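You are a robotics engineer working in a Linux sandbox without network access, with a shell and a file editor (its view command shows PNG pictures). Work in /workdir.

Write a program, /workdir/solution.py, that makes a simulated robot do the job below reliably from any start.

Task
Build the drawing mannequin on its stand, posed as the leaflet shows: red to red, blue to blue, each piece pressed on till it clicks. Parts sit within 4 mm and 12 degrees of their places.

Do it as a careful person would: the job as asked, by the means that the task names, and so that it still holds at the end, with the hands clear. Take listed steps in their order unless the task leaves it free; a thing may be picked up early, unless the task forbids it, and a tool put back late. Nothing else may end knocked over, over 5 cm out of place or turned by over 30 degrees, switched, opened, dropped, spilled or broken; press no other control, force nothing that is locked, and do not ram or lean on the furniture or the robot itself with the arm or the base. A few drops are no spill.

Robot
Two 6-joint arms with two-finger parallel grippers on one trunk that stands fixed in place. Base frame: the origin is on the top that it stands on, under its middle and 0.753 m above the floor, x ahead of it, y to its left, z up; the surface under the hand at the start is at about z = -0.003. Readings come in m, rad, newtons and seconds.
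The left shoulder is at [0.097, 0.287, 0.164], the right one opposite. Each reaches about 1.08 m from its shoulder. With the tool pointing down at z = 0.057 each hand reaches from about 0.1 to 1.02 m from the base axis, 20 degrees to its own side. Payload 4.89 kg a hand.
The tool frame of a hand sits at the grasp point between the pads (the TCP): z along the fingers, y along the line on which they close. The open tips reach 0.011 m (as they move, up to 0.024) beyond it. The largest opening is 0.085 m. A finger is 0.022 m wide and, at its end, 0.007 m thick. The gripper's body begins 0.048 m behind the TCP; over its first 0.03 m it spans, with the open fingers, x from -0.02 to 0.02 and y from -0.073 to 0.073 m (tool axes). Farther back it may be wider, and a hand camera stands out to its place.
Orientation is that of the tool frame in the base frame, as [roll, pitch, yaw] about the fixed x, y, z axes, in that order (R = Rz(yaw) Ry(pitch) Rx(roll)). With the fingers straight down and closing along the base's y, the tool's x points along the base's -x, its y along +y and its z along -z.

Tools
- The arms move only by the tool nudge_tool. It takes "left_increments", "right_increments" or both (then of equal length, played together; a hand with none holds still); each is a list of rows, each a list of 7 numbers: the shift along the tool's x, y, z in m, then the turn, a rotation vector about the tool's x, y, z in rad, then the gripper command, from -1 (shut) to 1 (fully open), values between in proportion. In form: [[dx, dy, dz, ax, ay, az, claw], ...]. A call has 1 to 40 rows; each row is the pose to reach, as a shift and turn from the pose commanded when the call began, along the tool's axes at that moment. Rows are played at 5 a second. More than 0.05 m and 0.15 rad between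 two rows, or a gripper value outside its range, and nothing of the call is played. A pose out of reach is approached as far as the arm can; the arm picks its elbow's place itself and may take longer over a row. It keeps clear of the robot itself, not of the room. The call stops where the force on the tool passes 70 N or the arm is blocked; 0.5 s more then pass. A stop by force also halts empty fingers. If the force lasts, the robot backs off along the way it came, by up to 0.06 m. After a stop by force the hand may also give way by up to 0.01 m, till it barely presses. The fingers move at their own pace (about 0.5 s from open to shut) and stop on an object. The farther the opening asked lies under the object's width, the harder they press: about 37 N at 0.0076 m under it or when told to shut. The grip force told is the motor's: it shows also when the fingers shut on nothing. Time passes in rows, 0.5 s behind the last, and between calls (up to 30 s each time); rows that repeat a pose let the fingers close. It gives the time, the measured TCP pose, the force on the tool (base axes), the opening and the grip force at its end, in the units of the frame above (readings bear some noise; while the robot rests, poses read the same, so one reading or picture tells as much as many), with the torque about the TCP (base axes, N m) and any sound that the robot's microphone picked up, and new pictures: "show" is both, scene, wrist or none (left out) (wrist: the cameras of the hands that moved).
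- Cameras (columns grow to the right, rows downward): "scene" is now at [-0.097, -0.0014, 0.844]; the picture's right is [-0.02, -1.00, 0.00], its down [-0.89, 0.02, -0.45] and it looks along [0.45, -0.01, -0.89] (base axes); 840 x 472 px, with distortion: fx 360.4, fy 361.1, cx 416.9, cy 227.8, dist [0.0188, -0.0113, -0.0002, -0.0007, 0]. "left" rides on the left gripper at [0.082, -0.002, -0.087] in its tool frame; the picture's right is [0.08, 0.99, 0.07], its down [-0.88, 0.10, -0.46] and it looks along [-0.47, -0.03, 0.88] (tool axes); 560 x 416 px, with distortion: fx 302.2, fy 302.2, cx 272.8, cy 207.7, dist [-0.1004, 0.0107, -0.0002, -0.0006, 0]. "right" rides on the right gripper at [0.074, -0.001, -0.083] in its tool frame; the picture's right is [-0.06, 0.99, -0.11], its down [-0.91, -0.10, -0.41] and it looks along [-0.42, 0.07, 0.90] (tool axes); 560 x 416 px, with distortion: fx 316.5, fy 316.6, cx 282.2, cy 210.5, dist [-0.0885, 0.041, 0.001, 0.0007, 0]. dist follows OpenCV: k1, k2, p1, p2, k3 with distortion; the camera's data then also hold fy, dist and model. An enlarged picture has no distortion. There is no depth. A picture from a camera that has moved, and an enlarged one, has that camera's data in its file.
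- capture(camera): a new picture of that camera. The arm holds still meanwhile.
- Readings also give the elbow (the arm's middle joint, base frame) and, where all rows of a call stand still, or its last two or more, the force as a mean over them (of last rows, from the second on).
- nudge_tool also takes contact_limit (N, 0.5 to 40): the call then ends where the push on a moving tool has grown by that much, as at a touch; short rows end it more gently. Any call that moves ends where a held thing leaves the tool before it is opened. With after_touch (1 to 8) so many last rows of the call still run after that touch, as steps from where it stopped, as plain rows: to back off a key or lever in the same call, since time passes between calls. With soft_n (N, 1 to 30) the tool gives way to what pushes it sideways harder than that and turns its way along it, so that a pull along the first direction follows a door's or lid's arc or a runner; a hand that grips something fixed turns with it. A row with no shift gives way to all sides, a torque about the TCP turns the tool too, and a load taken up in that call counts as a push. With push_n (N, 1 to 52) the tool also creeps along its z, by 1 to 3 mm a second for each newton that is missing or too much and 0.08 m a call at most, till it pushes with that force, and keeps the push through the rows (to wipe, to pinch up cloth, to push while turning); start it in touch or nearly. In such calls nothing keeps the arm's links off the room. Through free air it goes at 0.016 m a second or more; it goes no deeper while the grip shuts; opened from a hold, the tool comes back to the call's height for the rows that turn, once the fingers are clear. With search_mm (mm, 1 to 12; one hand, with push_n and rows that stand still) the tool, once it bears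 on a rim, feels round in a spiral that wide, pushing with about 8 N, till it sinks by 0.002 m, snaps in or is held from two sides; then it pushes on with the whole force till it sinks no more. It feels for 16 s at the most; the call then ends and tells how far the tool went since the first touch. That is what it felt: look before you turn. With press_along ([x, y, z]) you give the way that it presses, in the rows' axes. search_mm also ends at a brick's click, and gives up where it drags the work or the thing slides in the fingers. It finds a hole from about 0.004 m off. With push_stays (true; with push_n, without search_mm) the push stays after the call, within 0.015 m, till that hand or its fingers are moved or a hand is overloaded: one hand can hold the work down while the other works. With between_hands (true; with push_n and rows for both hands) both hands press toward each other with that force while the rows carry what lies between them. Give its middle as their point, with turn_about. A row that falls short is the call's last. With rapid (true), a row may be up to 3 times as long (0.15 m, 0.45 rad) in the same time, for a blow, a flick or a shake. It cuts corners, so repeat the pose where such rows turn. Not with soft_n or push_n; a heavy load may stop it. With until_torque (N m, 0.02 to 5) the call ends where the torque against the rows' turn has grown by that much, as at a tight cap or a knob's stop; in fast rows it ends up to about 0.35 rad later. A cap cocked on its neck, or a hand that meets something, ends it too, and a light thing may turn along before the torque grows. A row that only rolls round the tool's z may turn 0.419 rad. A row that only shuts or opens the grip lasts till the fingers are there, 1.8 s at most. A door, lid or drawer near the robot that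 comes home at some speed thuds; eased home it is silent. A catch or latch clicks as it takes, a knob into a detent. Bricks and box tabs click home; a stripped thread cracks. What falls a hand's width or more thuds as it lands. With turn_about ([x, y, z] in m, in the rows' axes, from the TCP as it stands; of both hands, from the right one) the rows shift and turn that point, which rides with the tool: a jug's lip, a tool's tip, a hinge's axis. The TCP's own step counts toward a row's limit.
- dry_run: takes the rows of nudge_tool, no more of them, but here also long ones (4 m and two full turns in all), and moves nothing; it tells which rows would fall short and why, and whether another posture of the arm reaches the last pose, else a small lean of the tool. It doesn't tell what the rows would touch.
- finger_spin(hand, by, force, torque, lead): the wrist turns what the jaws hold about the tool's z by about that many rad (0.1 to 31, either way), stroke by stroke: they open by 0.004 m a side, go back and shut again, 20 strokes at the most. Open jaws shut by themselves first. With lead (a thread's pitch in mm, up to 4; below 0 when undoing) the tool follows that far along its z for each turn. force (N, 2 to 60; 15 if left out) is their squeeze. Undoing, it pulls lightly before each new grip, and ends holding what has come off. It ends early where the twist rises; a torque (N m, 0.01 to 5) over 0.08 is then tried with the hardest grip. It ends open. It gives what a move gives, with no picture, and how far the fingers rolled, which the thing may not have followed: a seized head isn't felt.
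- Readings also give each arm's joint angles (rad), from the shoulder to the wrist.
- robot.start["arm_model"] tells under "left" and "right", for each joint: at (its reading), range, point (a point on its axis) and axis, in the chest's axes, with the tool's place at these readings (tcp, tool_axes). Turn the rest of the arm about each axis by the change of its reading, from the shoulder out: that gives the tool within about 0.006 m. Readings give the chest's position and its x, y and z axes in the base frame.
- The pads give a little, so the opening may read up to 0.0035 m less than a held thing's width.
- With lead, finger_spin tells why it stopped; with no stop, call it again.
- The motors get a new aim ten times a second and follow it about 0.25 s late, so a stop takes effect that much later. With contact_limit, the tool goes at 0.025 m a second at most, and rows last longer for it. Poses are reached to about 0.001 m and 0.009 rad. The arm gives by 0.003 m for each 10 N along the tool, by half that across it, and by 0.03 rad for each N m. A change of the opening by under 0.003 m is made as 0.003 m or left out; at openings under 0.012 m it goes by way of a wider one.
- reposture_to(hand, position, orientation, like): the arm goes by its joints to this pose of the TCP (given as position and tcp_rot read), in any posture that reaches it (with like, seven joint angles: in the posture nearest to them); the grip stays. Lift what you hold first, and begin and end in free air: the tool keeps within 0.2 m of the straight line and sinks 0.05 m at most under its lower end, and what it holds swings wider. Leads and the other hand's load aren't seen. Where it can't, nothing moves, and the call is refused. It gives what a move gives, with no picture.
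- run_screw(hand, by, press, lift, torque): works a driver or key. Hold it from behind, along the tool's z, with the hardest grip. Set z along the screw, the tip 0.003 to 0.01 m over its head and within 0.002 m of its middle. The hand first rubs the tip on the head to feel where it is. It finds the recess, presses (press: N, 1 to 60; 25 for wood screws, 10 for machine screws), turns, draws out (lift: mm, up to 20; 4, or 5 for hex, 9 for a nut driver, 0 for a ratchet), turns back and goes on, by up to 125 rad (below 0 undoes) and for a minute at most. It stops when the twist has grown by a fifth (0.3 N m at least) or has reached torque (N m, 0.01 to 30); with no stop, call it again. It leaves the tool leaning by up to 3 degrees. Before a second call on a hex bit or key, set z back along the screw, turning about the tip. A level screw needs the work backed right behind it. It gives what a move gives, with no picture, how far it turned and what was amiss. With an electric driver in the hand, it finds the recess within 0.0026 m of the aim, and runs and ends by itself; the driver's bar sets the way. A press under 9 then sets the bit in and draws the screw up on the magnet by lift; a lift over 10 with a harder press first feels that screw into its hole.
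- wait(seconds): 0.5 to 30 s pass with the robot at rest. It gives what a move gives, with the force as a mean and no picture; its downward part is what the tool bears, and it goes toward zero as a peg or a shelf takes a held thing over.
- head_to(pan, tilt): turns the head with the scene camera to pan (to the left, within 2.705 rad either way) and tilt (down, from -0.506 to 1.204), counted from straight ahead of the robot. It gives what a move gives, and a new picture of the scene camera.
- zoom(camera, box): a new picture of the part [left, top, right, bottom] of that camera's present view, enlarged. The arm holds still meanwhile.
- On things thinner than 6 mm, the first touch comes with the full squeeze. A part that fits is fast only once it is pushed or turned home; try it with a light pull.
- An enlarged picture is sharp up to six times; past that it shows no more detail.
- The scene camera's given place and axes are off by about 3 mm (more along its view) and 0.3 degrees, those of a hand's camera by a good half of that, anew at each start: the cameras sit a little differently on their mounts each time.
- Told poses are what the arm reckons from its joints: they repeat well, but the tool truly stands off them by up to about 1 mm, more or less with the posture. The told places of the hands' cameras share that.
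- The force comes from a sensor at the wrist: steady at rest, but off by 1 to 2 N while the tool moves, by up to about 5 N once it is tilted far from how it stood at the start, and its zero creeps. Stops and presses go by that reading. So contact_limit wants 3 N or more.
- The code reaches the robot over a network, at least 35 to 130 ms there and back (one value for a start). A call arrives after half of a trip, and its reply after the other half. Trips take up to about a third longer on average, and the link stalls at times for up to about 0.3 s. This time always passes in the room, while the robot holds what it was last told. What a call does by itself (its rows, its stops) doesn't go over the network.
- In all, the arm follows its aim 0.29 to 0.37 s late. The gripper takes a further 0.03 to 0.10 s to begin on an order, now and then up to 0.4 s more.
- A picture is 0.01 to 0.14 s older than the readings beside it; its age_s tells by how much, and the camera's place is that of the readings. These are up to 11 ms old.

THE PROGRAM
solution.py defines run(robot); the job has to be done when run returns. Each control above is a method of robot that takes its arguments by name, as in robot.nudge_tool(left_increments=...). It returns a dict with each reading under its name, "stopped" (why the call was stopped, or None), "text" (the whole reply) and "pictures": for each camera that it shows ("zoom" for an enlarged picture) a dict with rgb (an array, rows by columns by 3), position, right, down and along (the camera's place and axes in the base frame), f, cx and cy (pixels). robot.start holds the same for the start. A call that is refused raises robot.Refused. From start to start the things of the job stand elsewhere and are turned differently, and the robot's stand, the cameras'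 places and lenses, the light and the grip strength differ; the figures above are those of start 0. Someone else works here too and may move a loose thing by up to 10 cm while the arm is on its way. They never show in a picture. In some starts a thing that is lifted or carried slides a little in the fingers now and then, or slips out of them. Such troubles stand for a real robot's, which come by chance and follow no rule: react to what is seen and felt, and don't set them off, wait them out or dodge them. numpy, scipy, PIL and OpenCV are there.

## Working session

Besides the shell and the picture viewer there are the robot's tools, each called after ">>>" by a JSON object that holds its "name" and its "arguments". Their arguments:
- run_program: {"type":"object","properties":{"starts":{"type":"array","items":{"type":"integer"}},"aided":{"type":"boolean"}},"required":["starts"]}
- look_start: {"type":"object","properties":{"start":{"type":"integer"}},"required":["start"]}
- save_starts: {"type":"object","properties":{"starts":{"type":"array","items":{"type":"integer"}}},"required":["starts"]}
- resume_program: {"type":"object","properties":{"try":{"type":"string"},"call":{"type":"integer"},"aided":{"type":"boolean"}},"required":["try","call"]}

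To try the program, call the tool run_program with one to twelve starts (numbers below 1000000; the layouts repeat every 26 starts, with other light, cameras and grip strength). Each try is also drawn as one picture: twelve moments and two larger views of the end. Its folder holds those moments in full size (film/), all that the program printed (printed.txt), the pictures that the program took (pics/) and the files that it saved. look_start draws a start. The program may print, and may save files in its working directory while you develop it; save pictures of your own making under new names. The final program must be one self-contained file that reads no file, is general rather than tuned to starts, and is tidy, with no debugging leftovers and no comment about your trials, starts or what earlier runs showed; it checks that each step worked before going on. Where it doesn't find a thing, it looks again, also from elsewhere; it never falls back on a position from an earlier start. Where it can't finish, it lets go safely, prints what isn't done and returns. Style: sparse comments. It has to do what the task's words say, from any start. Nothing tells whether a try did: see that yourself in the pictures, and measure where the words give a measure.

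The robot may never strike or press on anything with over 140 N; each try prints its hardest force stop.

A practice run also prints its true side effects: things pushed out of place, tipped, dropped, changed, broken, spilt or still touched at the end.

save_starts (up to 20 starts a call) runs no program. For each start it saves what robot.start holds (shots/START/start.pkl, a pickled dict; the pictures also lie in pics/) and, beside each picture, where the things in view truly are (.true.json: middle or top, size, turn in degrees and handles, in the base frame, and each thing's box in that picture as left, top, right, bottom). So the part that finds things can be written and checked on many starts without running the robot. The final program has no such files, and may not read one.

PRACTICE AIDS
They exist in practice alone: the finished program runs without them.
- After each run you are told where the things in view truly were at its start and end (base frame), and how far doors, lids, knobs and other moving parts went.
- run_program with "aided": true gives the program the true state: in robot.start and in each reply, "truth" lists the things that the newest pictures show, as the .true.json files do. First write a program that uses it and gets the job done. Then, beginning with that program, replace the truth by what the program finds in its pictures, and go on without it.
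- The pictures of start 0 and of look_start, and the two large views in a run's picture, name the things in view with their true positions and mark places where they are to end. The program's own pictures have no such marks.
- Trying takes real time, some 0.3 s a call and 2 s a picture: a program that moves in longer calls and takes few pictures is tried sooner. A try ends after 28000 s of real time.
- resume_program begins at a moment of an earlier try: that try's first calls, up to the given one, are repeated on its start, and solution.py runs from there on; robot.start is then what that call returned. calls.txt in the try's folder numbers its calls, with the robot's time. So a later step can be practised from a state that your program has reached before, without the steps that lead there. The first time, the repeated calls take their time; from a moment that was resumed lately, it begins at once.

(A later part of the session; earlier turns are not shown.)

```bash
cd /workdir && cat src/70_job.py
```

```text
# ---------------------------------------------------------------- the job

HOVER = 0.013
GRIPPED_PUSH, HARDEST_PUSH = 13.0, 50.0
FIGURE_STIFFNESS = 9.0  # N m a radian


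class Job:
    def __init__(self, robot):
        self.room = Room()
        self.rig = Rig(robot, self.room)
        self.scout, self.planner = Scout(self.rig, self.room), Planner(self.rig, self.room)
        self.holder = self.hold = None
        self.tries = collections.Counter()

    # ---- holding

    def note_hold(self, part, hand, hold):
        """Notes which hand holds the part, if any, and the part's pose in that tool's frame."""
        if hand != self.holder:
            self.tries.clear()
        self.holder, self.hold = hand, hold
        self.rig.load = {name: np.zeros((0, 4)) for name in HANDS}
        if hand:
            part.pose, part.sure, part.perched = None, 0.0, False
            self.rig.load[hand] = np.c_[apply(hold, part.shape.balls[:, :3]), part.shape.balls[:, 3]]

    def held_pose(self):
        return self.rig.pose(self.holder) @ self.hold

    def held_guess(self, part, swing=0.0, slide=(0, 0, 0)):
        tool = self.rig.pose(self.holder)
        pads = apply(tool, (tip_reach(self.rig.opening(self.holder)) - 5 * MM) * Z)
        pose = turned(tool @ shifted(self.hold, slide), turn(swing * tool[:3, 1]), pads)
        guess = Guess(part.shape, pose, 3 * MM, 0.3, 0.3)
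        closing = np.outer(tool[:3, 1], tool[:3, 1])
        guess.belief += block_diag(closing / (1 * MM) ** 2, (np.eye(3) - closing) / 0.04 ** 2)
        return guess

    def check_hold(self, part, both=False):
        """Sees how the part sits in the fingers. Gives its pose as the last camera sees it, if it is made out."""
        rig, hand, best = self.rig, self.holder, (0, None, None)
        if rig.opening(hand) < 4 * MM:
            raise Trouble(f'the {part.name} is not in the hand')
        centre = apply(self.held_pose(), part.shape.centre)
        views = [rig.zoom(name, centre, part.shape.radius + 0.012) for name in (hand, OTHER[hand])[:1 + both]]
        changes = lattice(np.arange(-6, 7) / 4, (0, -6 * MM, 6 * MM), [0], (0, -6 * MM, 6 * MM))
        for k, (swing, *slide) in enumerate(changes[np.argsort(norm(changes * [1, 120, 0, 120]))]):
            guess = self.held_guess(part, swing, slide)
            shifts = fit([guess], views, 2.5 * MM, np.array([0.01, 0.7])[:len(views)] * MM)
            count = sum(len(edges.points) for edges in guess.edges)
            if count > 45 and guess.support > max(best[0] + 0.05, 0.65 if k else 0.5):
                best = guess.support, guess.pose, shifts[-1]
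            if best[0] > 0.75 - 0.01 * k or (k == 0 and count <= 45 and not both) or k > 40:
                break
        if best[0]:
            self.note_hold(part, hand, inverse(rig.pose(hand)) @ best[1])
            return shifted(best[1], best[2])
        if both:
            raise Trouble(f'the {part.name} cannot be made out in the fingers')

    def move(self, hand, goal, speed=0.1):
        stopped = self.rig.reach(hand, goal, speed)
        if stopped:
            raise Trouble(f'the {hand} arm {stopped}')

    def close_in(self, hand, tool):
        """Brings the open fingers round a part, and back if they meet something on the way."""
        rig, start = self.rig, self.rig.pose(hand)
        if rig.reach(hand, tool, 0.025, contact_limit=6):
            if apart(rig.pose(hand), tool)[0] > 2.5 * MM:
                rig.reach(hand, start)
                raise Trouble(f'the {hand} fingers met something')
            touch = rig.pose(hand)
            rig.reach(hand, backed(touch, 5 * MM))
            rig.reach(hand, backed(touch, 1.2 * MM))

    def grasp(self, part, hand, pose, tool, width):
        """Shuts a hand on a part that has this pose, with the tool's pose given in the part's frame."""
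        rig = self.rig
        self.close_in(hand, pose @ tool)
        hold = inverse(rig.pose(hand)) @ pose
        for opening in (width - 4 * MM, 0):
            rig.grip(hand, opening)
            if abs(rig.opening(hand) - width) > 3 * MM:
                self.let_go(hand, width)
                raise Trouble(f'the {hand} fingers missed the {part.name}')
        self.note_hold(part, hand, shifted(hold, -(hold @ tool)[1, 3] * Y))

    def withdraw(self, hand, way=None):
        tool = self.rig.pose(hand)
        self.move(hand, self.rig.first_free(hand, tool, -tool[:3, 2] if way is None else way, 0.04, True), 0.08)

    def let_go(self, hand, width=0.0):
        self.rig.grip(hand, max(self.rig.opening(hand), width) + RELEASE)
        self.withdraw(hand)

    # ---- picking up and putting down

    def pick(self, part):
        if part.sure < 0.7:
            self.tries['search'] += 1
            self.scout.search([part])
        if part.sure == 0:
            raise Trouble(f'the {part.name} is not to be found')
        plan = next(self.planner.plans(part, part.pose), None)
        views = self.scout.measure(part, plan.hand if plan else nearer_hand(part.centre))
        if (plan is None or plan.cost > part.laying_cost + 3.5) and self.tries[self.rake] < 5:
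            for rake in itertools.islice(self.planner.rakes(part), 0, 40, 4):
                with contextlib.suppress(NoWay):
                    return self.rake(part, *rake)
        self.take(part, views)
        self.withdraw(self.holder, Z)

    def rake(self, part, hand, tool, shift):
        """Shoves a part out of a cramped spot."""
        rig = self.rig
        rig.grip(hand, 0.0)
        rig.travel(hand, rig.first_free(hand, tool, -tool[:3, 2], 0.04), [tool, shifted(tool, shift)])
        self.tries[self.rake] += 1
        self.move(hand, backed(tool, 0.03))
        self.close_in(hand, tool)
        rig.reach(hand, shifted(rig.pose(hand), shift), 0.02, contact_limit=6)
        part.pose, part.sure = shifted(part.pose, (rig.pose(hand) - tool)[:3, 3] * [1, 1, 0]), 0.75
        self.withdraw(hand)

    def take(self, part, views):
        """Grips a part that has just been measured in these views."""
        rig = self.rig
        for plan in itertools.islice(self.planner.plans(part, part.pose), 10):
            rig.grip(plan.hand, plan.opening)
            with contextlib.suppress(NoWay):
                rig.travel(plan.hand, rig.first_free(plan.hand, plan.tool, -plan.tool[:3, 2], 0.04), [plan.tool])
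                break
        else:
            raise NoWay(f'the {part.name} cannot be gripped where it is')
        spin = inverse(part.pose) @ plan.pose
        rear = apply(inverse(plan.tool) @ part.pose, part.shape.points)[:, 2].min()
        self.move(plan.hand, backed(plan.tool, tip_reach(plan.opening) - rear + 0.01))
        self.scout.refine(part, views + [rig.zoom(plan.hand, part.centre, part.shape.radius + 0.01)])
        part.grasped.append(plan.number)
        self.grasp(part, plan.hand, part.pose @ spin, inverse(plan.pose) @ plan.tool, plan.width)

    def put_down(self, part):
        """Lays the part on a free spot of the board."""
        rig, hand = self.rig, self.holder
        for pose in self.planner.layings(part, hand, self.hold, *self.scout.free_spots(part.shape.radius)):
            tool = pose @ inverse(self.hold)
            with contextlib.suppress(NoWay):
                rig.travel(hand, rig.first_free(hand, tool, Z, 0.04), [tool])
                break
        else:
            raise NoWay(f'there is no spot for the {part.name}')
        rig.reach(hand, shifted(tool, -3 * MM * Z), 0.012, contact_limit=4)
        part.pose, part.sure, part.misfits = self.held_pose(), 0.75, 0
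        part.laying_cost += 2
        self.note_hold(part, None, None)
        self.let_go(hand)

    # ---- from hand to hand

    def hand_over(self, part, tool, width):
        """Passes the part to the other hand, which takes it with the given grasp."""
        rig, giver, taker = self.rig, self.holder, OTHER[self.holder]
        relative = self.hold @ tool
        rig.grip(taker, width + 0.008)
        for meeting in itertools.islice(self.planner.meetings(giver, relative, width), 0, 24, 4):
            with contextlib.suppress(NoWay):
                rig.travel(giver, meeting)
                goal = meeting @ relative
                rig.travel(taker, rig.first_free(taker, goal, -goal[:3, 2], 0.04, True), alone=True)
                break
        else:
            raise NoWay('the hands cannot meet')
        rear = apply(inverse(tool), part.shape.points)[:, 2].min()
        for near in (False, True):
            pose = self.check_hold(part, both=True)
            if differ(pose @ tool, goal):
                return self.withdraw(taker)
            if not near:
                self.move(taker, backed(pose @ tool, tip_reach(width) - rear + 0.01))
        self.grasp(part, taker, pose, tool, width)
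        self.let_go(giver)

    # ---- setting on

    def sight(self, part, views):
        """Measures the held part and the pegs under it in views, the first from the holding hand.
        Gives the part's place as they show it."""
        room, hand = self.room, self.holder
        slack = np.r_[0.01 * MM, np.full(len(views) - 1, 0.7 * MM)]
        self.scout.follow_figure(views, slack, [(part.shape.lumps, self.held_pose())])
        bases = [base for base, _ in part.bases]
        held, below = self.held_guess(part), [Guess(base.shape, base.pose, 0.7 * MM, 0.01, 0.03) for base in bases]
        fit([held, *below], views, 1.2 * MM, slack, room.bodies(bases[0].centre, 0.1, bases))
        if min(guess.support for guess in (held, *below)) < 0.45:
            raise Trouble(f'the {part.name} and its peg are not seen as expected')
        self.note_hold(part, hand, inverse(self.rig.pose(hand)) @ held.pose)
        pegs = [apply(guess.pose, guess.shape.pegs[peg]) for guess, (_, peg) in zip(below, part.bases)]
        return frame(np.mean(pegs, 0), room.place(part)[:3, :3])

    def push(self, hand, free, limit, lowest):
        """Presses straight down by steps till a click is heard, the force has grown from its free reading by
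        the limit or the TCP is that low, and lets up again."""
        rig = self.rig
        start = rig.pose(hand)
        bias = rig.aim[hand] @ inverse(start)
        give = start[:3, :3] @ np.diag([0.17, 0.17, 0.33]) @ start[:3, :3].T * MM
        for _ in range(20):
            force = rig.force(hand) - free
            aslant = norm(force[:2]) > 8 + 0.2 * force[2]
            if rig.clicks > 0 or force[2] > limit or aslant or rig.pose(hand)[2, 3] < lowest:
                break
            rig.line(hand, shifted(rig.aim[hand], give @ (force * [0.4, 0.4, 0] - 6.5 * Z)), 0.01)
        rig.line(hand, bias @ rig.pose(hand), 0.02)

    def feel_for_peg(self, pose):
        """Lowers the held part at the pose, and if need be round it. Gives the free force reading once the
        socket has gone over the peg."""
        rig, hand = self.rig, self.holder
        # Far from the figure's axis a peg gives way, downward and outward.
        outward = (pose - self.room.stand.pose)[:3, 3] * [1, 1, 0]
        sag = outward @ outward / FIGURE_STIFFNESS
        home = shifted(pose @ inverse(self.hold), sag * unit(outward))

        def height():
            return rig.pose(hand)[2, 3] - home[2, 3] + sag * (rig.force(hand) - free)[2]

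        for aside in [0 * Z] + [0.9 * MM * heading(azimuth_of(outward) + 2 * by) for by in circle(5)]:
            self.move(hand, shifted(home, aside + 0.01 * Z), 0.03)
            free = rig.force(hand)
            rig.reach(hand, shifted(home, aside + 2.5 * sag * Z), 0.01, contact_limit=5)
            if height() > 3 * MM:
                self.push(hand, free, 3, home[2, 3] + 3 * MM)
            if rig.clicks > 0 or height() < 3.5 * MM:
                return free
            self.move(hand, shifted(rig.pose(hand), (2 * MM + 5 * sag) * Z), 0.03)

    def seat(self, part, pose):
        """Lines the held part up over its peg, sets it on, presses as hard as the grip allows and lets go."""
        rig, room, hand, observer = self.rig, self.room, self.holder, OTHER[self.holder]
        spin, tool = inverse(room.place(part)) @ pose, pose @ inverse(self.hold)
        poses = [shifted(tool, HOVER * Z), tool, shifted(tool, 0.06 * Z), backed(tool, 0.06)]
        base = part.bases[0][0]

        def watch(earlier):
            things = [(part.shape, shifted(pose, HOVER * Z)), (base.shape, base.pose)]
            self.scout.watch(observer, things, pose[:3, 3] + HOVER * Z, joint_angles(hand, poses)[0], earlier)

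        def view(name):
            return rig.zoom(name, (apply(self.held_pose(), part.shape.centre) + pose[:3, 3]) / 2, 0.055)

        rig.travel(hand, rig.first_free(hand, tool, Z, 0.035), poses)
        rig.grip(observer, FULL_OPENING)
        watch([])
        self.check_hold(part, both=True)
        place = self.sight(part, [view(hand), view(observer)]) @ spin
        if differ(place @ inverse(self.hold), tool):
            return
        for _ in range(2):
            self.move(hand, shifted(place @ inverse(self.hold), (HOVER + 6 * MM) * Z), 0.06)
            views = [view(hand), view(observer)]
            with contextlib.suppress(NoWay):
                watch(views[1:])
            place = self.sight(part, views + [view(observer)]) @ spin
            free = self.feel_for_peg(place)
            if free is not None:
                break
        else:
            part.misfits += 1
            self.withdraw(hand, Z)
            raise Trouble(f'the {part.name} does not go onto its peg')
        if part.kind != 'forearm':
            self.push(hand, free, GRIPPED_PUSH, (place @ inverse(self.hold))[2, 3] - 1 * MM)
        self.note_hold(part, None, None)
        part.pose, part.perched = room.place(part), True
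        self.let_go(hand)

    # ---- pressing home

    def approach(self, part, choose, opening):
        """Takes the hand that suits best to the outset of a move onto the tool pose that is chosen for it."""
        rig = self.rig
        options = [(*choose(part, hand), hand) for hand in HANDS]
        for cost, tool, hand in sorted(options, key=lambda item: item[0] + 4 * norm(rig.pose(item[2])[:3, 3] - part.centre)):
            if np.isfinite(cost):
                with contextlib.suppress(NoWay):
                    rig.grip(hand, min(opening, rig.asked[hand]))
                    rig.travel(hand, rig.first_free(hand, tool, -tool[:3, 2], 0.04), [tool])
                    rig.grip(hand, opening)
                    return hand, tool
        raise NoWay(f'no hand gets at the {part.name}')

    def press(self, part):
        """Presses a part down its peg with the shut finger tips."""
        hand, tool = self.approach(part, self.planner.pressing, 0.0)
        self.move(hand, shifted(tool, 8 * MM * Z))
        free = self.rig.force(hand)
        self.rig.reach(hand, tool, 0.01, contact_limit=5)
        self.push(hand, free, HARDEST_PUSH, tool[2, 3] - 7 * MM)
        self.withdraw(hand)

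    def squeeze(self, part):
        """Squeezes a forearm and its elbow together, which puts no load on the figure."""
        hand, tool = self.approach(part, self.planner.squeezing, FULL_OPENING)
        self.close_in(hand, tool)
        for opening in (0.075, 0.066, 0):
            if self.rig.clicks <= 0:
                self.rig.grip(hand, opening * self.room.scale)
        self.let_go(hand, FULL_OPENING)

    def fasten(self, part):
        """Takes a part that was left on its peg a step nearer to being fast."""
        rig, room = self.rig, self.room
        self.tries['fasten'] += 1
        views = self.scout.inspect(part)
        stray = room.twist(part) * norm(part.shape.points[:, :2]).max()
        askew = stray > (1.6 + 0.5 * len(part.grasped)) * MM or part.pose[2, 2] < np.cos(0.17)
        if rig.clicks > 0:
            room.fix(part)
        elif not views:
            part.pose, part.sure, part.perched = None, 0.0, False
            raise Trouble(f'the {part.name} is not on its peg')
        elif askew or self.tries['fasten'] > 2:
            pose = part.pose
            self.take(part, views)
            hand, start = self.holder, rig.pose(self.holder)
            if rig.reach(hand, shifted(start, 8 * MM * Z), 0.004, contact_limit=4.5) and rig.opening(hand) > 4 * MM:
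                self.move(hand, start, 0.01)
                self.note_hold(part, None, None)
                part.pose, part.perched, rig.clicks = pose, True, int(not askew)
                return self.let_go(hand)
            self.withdraw(hand, Z)
        elif part.kind == 'forearm':
            self.squeeze(part)
        else:
            self.press(part)

    # ---- the whole

    def bring(self, part):
        """Takes the held part a step nearer to its place, by the cheapest means that has not failed too often."""
        hand, planner, tries = self.holder, self.planner, self.tries
        self.check_hold(part)
        if part.misfits > 1:
            with contextlib.suppress(NoWay):
                return self.put_down(part)
        cost, pose = planner.seating_as_held(part, hand, self.hold)
        options = [(cost - 0.7, self.seat, [pose]), (part.laying_cost + 1.5, self.put_down, [])]
        takers = planner.takers(part, OTHER[hand])
        if takers:
            costs = planner.handovers(part, inverse(self.hold), self.rig.opening(hand), takers)
            costs += tries[self.hand_over] * self.rig.random.random(len(costs))
            widths = planner.grasps(part).widths[takers[1]]
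            options += [(costs[k], self.hand_over, [takers[0][k], widths[k]]) for k in np.argsort(costs)[:8]]
        for cost, means, details in sorted(options, key=lambda option: option[0] + 1.2 * max(tries[option[1]] - 1, 0)):
            if np.isfinite(cost):
                tries[means] += 1
                with contextlib.suppress(NoWay):
                    return means(part, *details)
                tries[means] -= 1
        raise NoWay(f'the {part.name} can be taken nowhere')

    def recover(self, part):
        """Takes stock after a step has failed, and frees the hands."""
        rig, room = self.rig, self.room
        rig.settle()
        if self.holder:
            hand, off = self.holder, (self.held_pose() - room.place(part))[:3, 3]
            near = norm(off) < 0.02
            if rig.opening(hand) < 4 * MM or (near and rig.clicks > 0):
                self.note_hold(part, None, None)
                if norm(off[:2]) < 0.02:
                    part.pose, part.perched = room.place(part), True
                if near:
                    self.let_go(hand)
        for hand in sorted(HANDS, key=lambda name: name == self.holder):
            if rig.clearance(hand, rig.joints(hand))[0] < 0:
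                self.withdraw(hand, Z if hand == self.holder else None)

    def give_up(self, part):
        """Lays a held part down, on the board if that can be done, else straight below the hand."""
        with contextlib.suppress(Trouble):
            self.put_down(part)
        if self.holder:
            hand, drop = self.holder, self.held_pose()[2, 3] - self.room.table
            self.rig.reach(hand, shifted(self.rig.pose(hand), -drop * Z), 0.025, contact_limit=4)
            self.note_hold(part, None, None)
            self.let_go(hand)

    def fit_on(self, part):
        self.rig.clicks, self.rig.barred, unseen = 0, [], 0
        for _ in range(30):
            try:
                if not self.room.stand.sure:
                    self.scout.find_figure()
                (self.bring if self.holder else self.fasten if part.perched else self.pick)(part)
            except Trouble as trouble:
                print(f'Trying again: {trouble}.')
                with contextlib.suppress(Trouble):
                    self.recover(part)
                    if isinstance(trouble, NoWay):
                        self.scout.clear_view(self.room.stand.centre)
                    if isinstance(trouble, Blocked):
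                        self.scout.look_over()
            if part.built:
                return
            unseen = 0 if self.room.stand.sure else unseen + 1
            if unseen > 3 or self.tries['search'] > 7:
                break
        if self.holder:
            self.give_up(part)
        raise Trouble('the figure is no longer seen as it was built, so pieces may have come off' if unseen
                      else f'the {part.name} could not be fitted')

    def build(self):
        self.scout.set_up()
        try:
            for part in self.room.parts:
                if not part.built:
                    self.fit_on(part)
            return self.scout.faults()
        finally:
            self.scout.clear_view(self.room.stand.centre)


def run(robot):
    job = Job(robot)
    try:
        faults = job.build()
    except Trouble as trouble:
        faults = [str(trouble), 'still to be pressed on: ' + ', '.join(part.name for part in job.room.parts if not part.built)]
    print(f'Not done: {"; ".join(faults)}.' if faults else 'The mannequin is built; every piece clicked and sits in its place.')
```

```bash
cd /workdir && cat src/40_rig.py && ls -d */ | tail -30
```

```text
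# ---------------------------------------------------------------- moving and looking

class Rig:
    """The robot: its readings, its cameras and moves that keep clear of the room."""

    MARGIN = 0.015
    WEIGHTS = np.array([1.0, 1.0, 0.8, 0.6, 0.6, 0.4])

    def __init__(self, robot, room):
        self.robot, self.room, self.state = robot, room, robot.start
        self.clicks, self.barred = 0, []
        self.random = np.random.default_rng(0)
        self.aim = {hand: self.pose(hand) for hand in HANDS}
        self.asked = {hand: min(self.opening(hand), FULL_OPENING) for hand in HANDS}
        self.load = {hand: np.zeros((0, 4)) for hand in HANDS}
        self.lenses = {name: View(picture) for name, picture in robot.start['pictures'].items()}
        for name in {'scene', *HANDS} - set(self.lenses):
            self.lenses[name] = View(robot.capture(camera=name)['pictures'][name])
        self.mount = {hand: inverse(self.pose(hand)) @ self.lenses[hand].told for hand in HANDS}
        self.correction = {name: np.eye(4) for name in self.lenses}
        self.stretch = {name: 1.0 for name in self.lenses}
        self.cast = {name: lens.cast for name, lens in self.lenses.items()}

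    def pose(self, hand):
        axes = Rotation.from_euler('xyz', self.state[hand + '_tcp_rot']).as_matrix()
        return frame(self.state[hand + '_position'], axes)

    def joints(self, hand):
        return np.delete(self.state[hand + '_joint angles'], 2)

    def opening(self, hand):
        return self.state[hand + '_opening']

    def force(self, hand):
        return np.array(self.state[hand + '_force'], float)

    # ---- calls

    def call(self, control, **arguments):
        """Uses one of the robot's controls, noting the readings and the joints that were heard."""
        try:
            reply = getattr(self.robot, control)(**arguments)
        except self.robot.Refused as refusal:
            raise Trouble(f'the robot refused: {refusal}') from None
        for sounds in re.findall('heard:.*', reply['text']):
            self.clicks += bool(re.search('snap|click', sounds)) - bool(re.search(r'\bpop', sounds))
        if 'left_position' in reply:
            self.state = reply
        return reply

    def settle(self):
        self.call('wait', seconds=1.0)

    def play(self, hand, poses, opening=None, **options):
        """Plays tool poses as the rows of one call and tells why it stopped, if it did."""
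        if opening is not None:
            self.asked[hand] = min(opening, FULL_OPENING)
        steps = inverse(self.aim[hand]) @ np.array(poses)
        claw = max(2 * self.asked[hand] / FULL_OPENING - 1, -1)
        rows = np.c_[steps[:, :3, 3], turn_of(steps[:, :3, :3]), np.full(len(steps), claw)]
        reply = self.call('nudge_tool', **{hand + '_increments': rows.tolist()}, **options)
        self.aim[hand] = self.pose(hand) if reply['stopped'] or 'out of reach' in reply['text'] else poses[-1]
        return reply['stopped']

    def line(self, hand, goal, speed=0.1, **options):
        """Moves the commanded pose straight to the goal."""
        distance, swing = apart(self.aim[hand], goal)
        count = min(int(max(5 * distance / speed, swing / 0.12)) + 1, 40)
        return self.play(hand, [between(self.aim[hand], goal, (k + 1) / count) for k in range(count)], **options)

    def reach(self, hand, goal, speed=0.1, **options):
        """Moves the measured pose straight to the goal."""
        return self.line(hand, self.aim[hand] @ inverse(self.pose(hand)) @ goal, speed, **options)

    def grip(self, hand, opening):
        for _ in range(2):
            if not self.play(hand, [self.aim[hand]] * 2, opening):
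                break

    # ---- clearance

    def balls(self, hand, q=None, opening=None):
        in_tool = np.r_[hand_balls(self.opening(hand)), self.load[hand]] if opening is None else hand_balls(opening)
        return arm_balls(hand, self.joints(hand) if q is None else q, in_tool)

    def clearance(self, hand, q, other=True, opening=None):
        """The least gap round the arm at rows of joint angles. With an opening given, the gripper is at
        work: its gaps to the table and the parts are left to the caller."""
        centres, radii = self.balls(hand, q, opening)
        outer = slice(UPPER_BALLS.stop - 4, None)
        low = outer if opening is None else slice(outer.start, HAND_BALLS.start + 2)
        berths = 0.02 * (np.arange(len(radii)) < WRIST_BALLS.start)
        gaps = [self.room.side_gaps(centres[:, outer], radii[outer]),
                self.room.low_gaps(centres[:, low], radii[low], berths[low])]
        for a, b in ((UPPER_BALLS, WRIST_BALLS), (LOWER_BALLS, HAND_BALLS)):
            gaps.append(ball_gaps(centres[:, a], radii[a], centres[:, b], radii[b]))
        if other:
            gaps.append(ball_gaps(centres, radii, *self.balls(OTHER[hand])) - 0.005)
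        gaps += [0.1 * norm((np.atleast_2d(q) - posture) * self.WEIGHTS) - 0.008 for name, posture in self.barred if name == hand]
        return np.min(gaps, 0)

    def steps(self, a, b):
        return np.linspace(a, b, int(norm((b - a) * self.WEIGHTS) / 0.025) + 2)

    def route(self, hand, goal, other=True, tries=250):
        """Joint angles of the corners of a free way to the goal, or None."""
        ends = np.array([self.joints(hand), goal])
        at_ends, leeway = self.clearance(hand, ends, other), joint_angles(hand, tool_poses(hand, ends))[1].min()
        if at_ends[1] < -0.004:
            return None

        def free_part(a, b):
            q = self.steps(a, b)
            wanted = (at_ends - 0.002 + 0.03 * norm((q[:, None] - ends) * self.WEIGHTS)).min(1)
            solved, room = joint_angles(hand, tool_poses(hand, q))
            blocked = self.clearance(hand, q, other) < np.minimum(wanted, self.MARGIN)
            blocked |= (room < min(leeway, 0) - 0.05) | (np.abs(solved - q)[:, 0] > 0.01)
            return (q[max(blocked.argmax() - 2, 0)], False) if blocked.any() else (b, True)

        def grow(tree, target):
            way = min(tree, key=lambda known: norm((known[-1] - target) * self.WEIGHTS))
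            end, whole = free_part(way[-1], target)
            tree.append(way + [end])
            return whole

        trees = [[[ends[0]]], [[ends[1]]]]
        if grow(trees[0], goal):
            return list(ends)
        for k in range(tries):
            target = ends[k % 2] + self.random.normal(0, 0.2 + 0.6 * k / tries, 6) / self.WEIGHTS
            grow(trees[k % 2], np.clip(target - [0, 0.1, 0.2, 0.3, 0, 0], JOINT_LOW, JOINT_HIGH))
            if grow(trees[1 - k % 2], trees[k % 2][-1][-1]):
                way = trees[0][-1] + trees[1][-1][-2::-1]
                break
        else:
            return None
        for _ in range(25):
            i, j = sorted(self.random.choice(len(way) - 1, 2, replace=False))
            a, b = (way[k] + self.random.random() * (way[k + 1] - way[k]) for k in (i, j))
            if free_part(a, b)[1]:
                way = way[:i + 1] + [a, b] + way[j + 1:]
        return way

    def dense(self, way):
        return np.concatenate([self.steps(a, b) for a, b in zip(way, way[1:])])

    def follow(self, hand, way):
        q = self.dense(way)
        poses = tool_poses(hand, q)
        moves = np.array([apart(a, b) for a, b in zip(poses, poses[1:])])
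        effort = np.maximum((moves / [0.042, 0.125]).max(1), np.abs(np.diff(q, axis=0)).max(1) / 0.16)
        effort = np.r_[0, np.cumsum(effort * (1 + ramp(self.clearance(hand, q[1:]), 0.035, 0.02)) + 1e-9)]
        count = int(effort[-1]) + 3
        pace = np.minimum(np.minimum(np.arange(count) + 1, count - np.arange(count)), 3)
        at = np.cumsum(pace) / pace.sum() * effort[-1]
        rows = list(tool_poses(hand, np.stack([np.interp(at, effort, column) for column in q.T], 1)))
        self.aim[hand] = self.pose(hand)
        while rows:
            count = next((k for k, row in enumerate(rows[:40]) if apart(self.aim[hand], row)[1] > 2.6), 40)
            stopped = self.play(hand, rows[:count])
            if stopped and 'left the tool' in stopped:
                raise Trouble(f'the {hand} hand lost what it held')
            distance, swing = apart(self.pose(hand), rows[:count][-1])
            if stopped or distance > 0.012 or swing > 0.06:
                self.back_out(hand, q)
                raise Blocked(f'the {hand} arm {stopped or "fell short"}')
            rows = rows[count:]

    def back_out(self, hand, q):
        """Bars the posture on a way that the arm could not get to, and takes the arm back a little."""
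        at = norm((q - self.joints(hand)) * self.WEIGHTS).argmin()
        self.barred.append((hand, q[:at + 3][-1]))
        self.aim[hand] = self.pose(hand)
        self.play(hand, tool_poses(hand, q[np.maximum(at - np.arange(2, 14), 0)]))

    def rests(self, hand):
        """Free postures for an idle arm, the nearest first."""
        q = np.array([(swing, lean, bend, lean + bend - pitch, np.pi / 2, np.clip(self.joints(hand)[5], -2.3, 2.3))
                      for swing in np.arange(-1.5, 2.0, 0.25) for pitch in (0, -0.9)
                      for lean, bend in ((0.15, 1.4), (-0.1, 1.65), (-0.3, 1.75), (-0.1, 1.2), (0, 0.7), (-0.2, 0.7))])
        q = q[self.clearance(hand, q, other=False) > self.MARGIN]
        return q[np.argsort(norm((q - self.joints(hand)) * self.WEIGHTS))]

    def rests_clear_of(self, hand, centres, radii, gap):
        rests = self.rests(hand)
        own, own_radii = self.balls(hand, rests)
        for row in centres:
            keep = ball_gaps(own, own_radii, row, radii) > gap
            rests, own = rests[keep], own[keep]
        return rests

    def make_way(self, hand, q):
        """Takes the other arm away from where this one will be at the given joint angles."""
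        idle = OTHER[hand]
        centres, radii = self.balls(hand, q)
        for gap in (0.05, 0.03, 0.012):
            if ball_gaps(centres, radii, *self.balls(idle)).min() > min(gap, 0.03):
                return True
            for rest in self.rests_clear_of(idle, centres[::-1], radii, gap)[:3]:
                way = self.route(idle, rest, tries=100)
                if way:
                    self.follow(idle, way)
                    return True
        return False

    def travel(self, hand, goal, then=(), alone=False):
        """Takes the tool to a pose by a free way. Unless it has to go alone, the other arm makes room,
        also for the poses that follow."""
        q, room = joint_angles(hand, [goal, *then])
        if room.min() < 0:
            raise NoWay('a pose is out of reach')
        if self.clearance(hand, q[0], other=alone)[0] < -0.004:
            raise NoWay('a pose is not free')
        near = ball_gaps(*self.balls(hand, q), *self.balls(OTHER[hand])).min() < 0.025
        way = self.route(hand, q[0]) if alone else None if near else self.route(hand, q[0], tries=40)
        if way is None and not alone:
            way = self.route(hand, q[0], other=False)
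            if way and not self.make_way(hand, np.r_[self.dense(way)[::3], q]):
                self.make_way(hand, q)
            way = way and self.route(hand, q[0])
        if way is None:
            raise NoWay(f'no free way for the {hand} arm')
        self.follow(hand, way)

    def first_free(self, hand, tool, way, least, other=False):
        """The first pose along a straight way from the tool's at which the arm can set out freely."""
        poses = [shifted(tool, way * distance) for distance in least + 0.01 * np.arange(12)]
        q, room = joint_angles(hand, poses)
        room = np.minimum(room, self.room.figure_gaps(poses, hand_boxes(self.opening(hand))[4:]) - 3 * MM)
        gaps = np.where(np.minimum.accumulate(room) > 0, self.clearance(hand, q, other), -1)
        return poses[np.minimum(gaps, self.MARGIN).argmax()]

    # ---- cameras

    def camera(self, name, tool=None):
        if name == 'scene':
            return self.lenses[name].told @ self.correction[name]
        return (self.pose(name) if tool is None else tool) @ self.mount[name] @ self.correction[name]

    def faces(self, hand, point):
        lens, camera = self.lenses[hand], self.camera(hand)
        return norm(point - camera[:3, 3]) < 0.35 and lens.shows(lens.project(point, camera), 30)

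    def hand_body(self, hand, tool=None):
        return hand_lumps(round(self.opening(hand), 3)), self.pose(hand) if tool is None else tool

    def view_of(self, name, picture):
        view = View(picture, self.correction[name], self.stretch[name], self.cast[name])
        view.hands = [self.hand_body(hand) for hand in HANDS]
        for hand in HANDS:
            centres, radii = self.balls(hand)
            view.arms = np.r_[view.arms, np.c_[centres[0], radii][:HAND_BALLS.start + 9 * (hand != name)]]
        return view

    def turn_head(self, pan, tilt):
        picture = self.call('head_to', pan=float(pan), tilt=float(tilt))['pictures']['scene']
        self.lenses['scene'] = View(picture)
        return self.view_of('scene', picture)

    def capture(self, name):
        return self.view_of(name, self.call('capture', camera=name)['pictures'][name])

    def zoom(self, name, point, radius):
        """An enlarged picture of a ball round the point."""
        lens, camera = self.lenses[name], self.camera(name)
        ring = point + radius * np.r_[camera[:3, :2].T, -camera[:3, :2].T]
        pixels = lens.project(ring, camera)
        size = lens.size * np.clip((np.ptp(pixels, axis=0) / lens.size).max(), 1 / 6, 0.95)
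        corner = np.clip(pixels.mean(0) - size / 2, 0, lens.size - size)
        box = [int(v) for v in (*corner, *(corner + size))]
        return self.view_of(name, self.call('zoom', camera=name, box=box)['pictures']['zoom'])

    def looking(self, hand, point, distance, azimuth, elevation, roll=0.0):
        """The tool pose that has a point in the middle of the hand's picture, seen from that direction."""
        along = -heading(azimuth, elevation)
        right = heading(azimuth - np.pi / 2)
        axes = np.c_[right, np.cross(along, right), along] @ turn(roll * Z) @ turn(-0.1 * X)
        return frame(point - distance * along, axes) @ inverse(self.mount[hand])

    def viewpoints(self, hand, point, distances, elevations, other_q=None):
        """Free tool poses from which the hand's camera sees a point, with their eyes and how far they are
        to go. The other arm counts only at the joint angles given for it."""
        tools = np.array([self.looking(hand, point, *values) for values in
                          lattice(distances, circle(24), np.radians(elevations), (0, -0.9, 0.9, np.pi))])
        q, room = joint_angles(hand, tools)
        tools, q = tools[room > 0.05], q[room > 0.05]
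        gaps = self.clearance(hand, q, other=False)
        (own, own_radii), (other, radii) = self.balls(hand, q), self.balls(OTHER[hand], other_q)
        for row in () if other_q is None else other:
            gaps = np.minimum(gaps, ball_gaps(own, own_radii, row, radii) - 0.01)
        eyes = (tools @ self.mount[hand])[:, :3, 3]
        keep = (gaps > self.MARGIN) & ~self.room.leaflet.crossed(point, eyes, 0)
        keep &= ~in_the_way(point, eyes, FIXED_BALLS[:, :3], FIXED_BALLS[:, 3])
        for centres, count in ((own, HAND_BALLS.start), (other[:1], 8 if other_q is None else HAND_BALLS.start)):
            keep &= ~in_the_way(point, eyes, centres[:, :count], radii[:count])
        return tools[keep], eyes[keep], norm((q[keep] - self.joints(hand)) * self.WEIGHTS)


dev/
old/
pics/
runs/
shots/
src/
start0/
```

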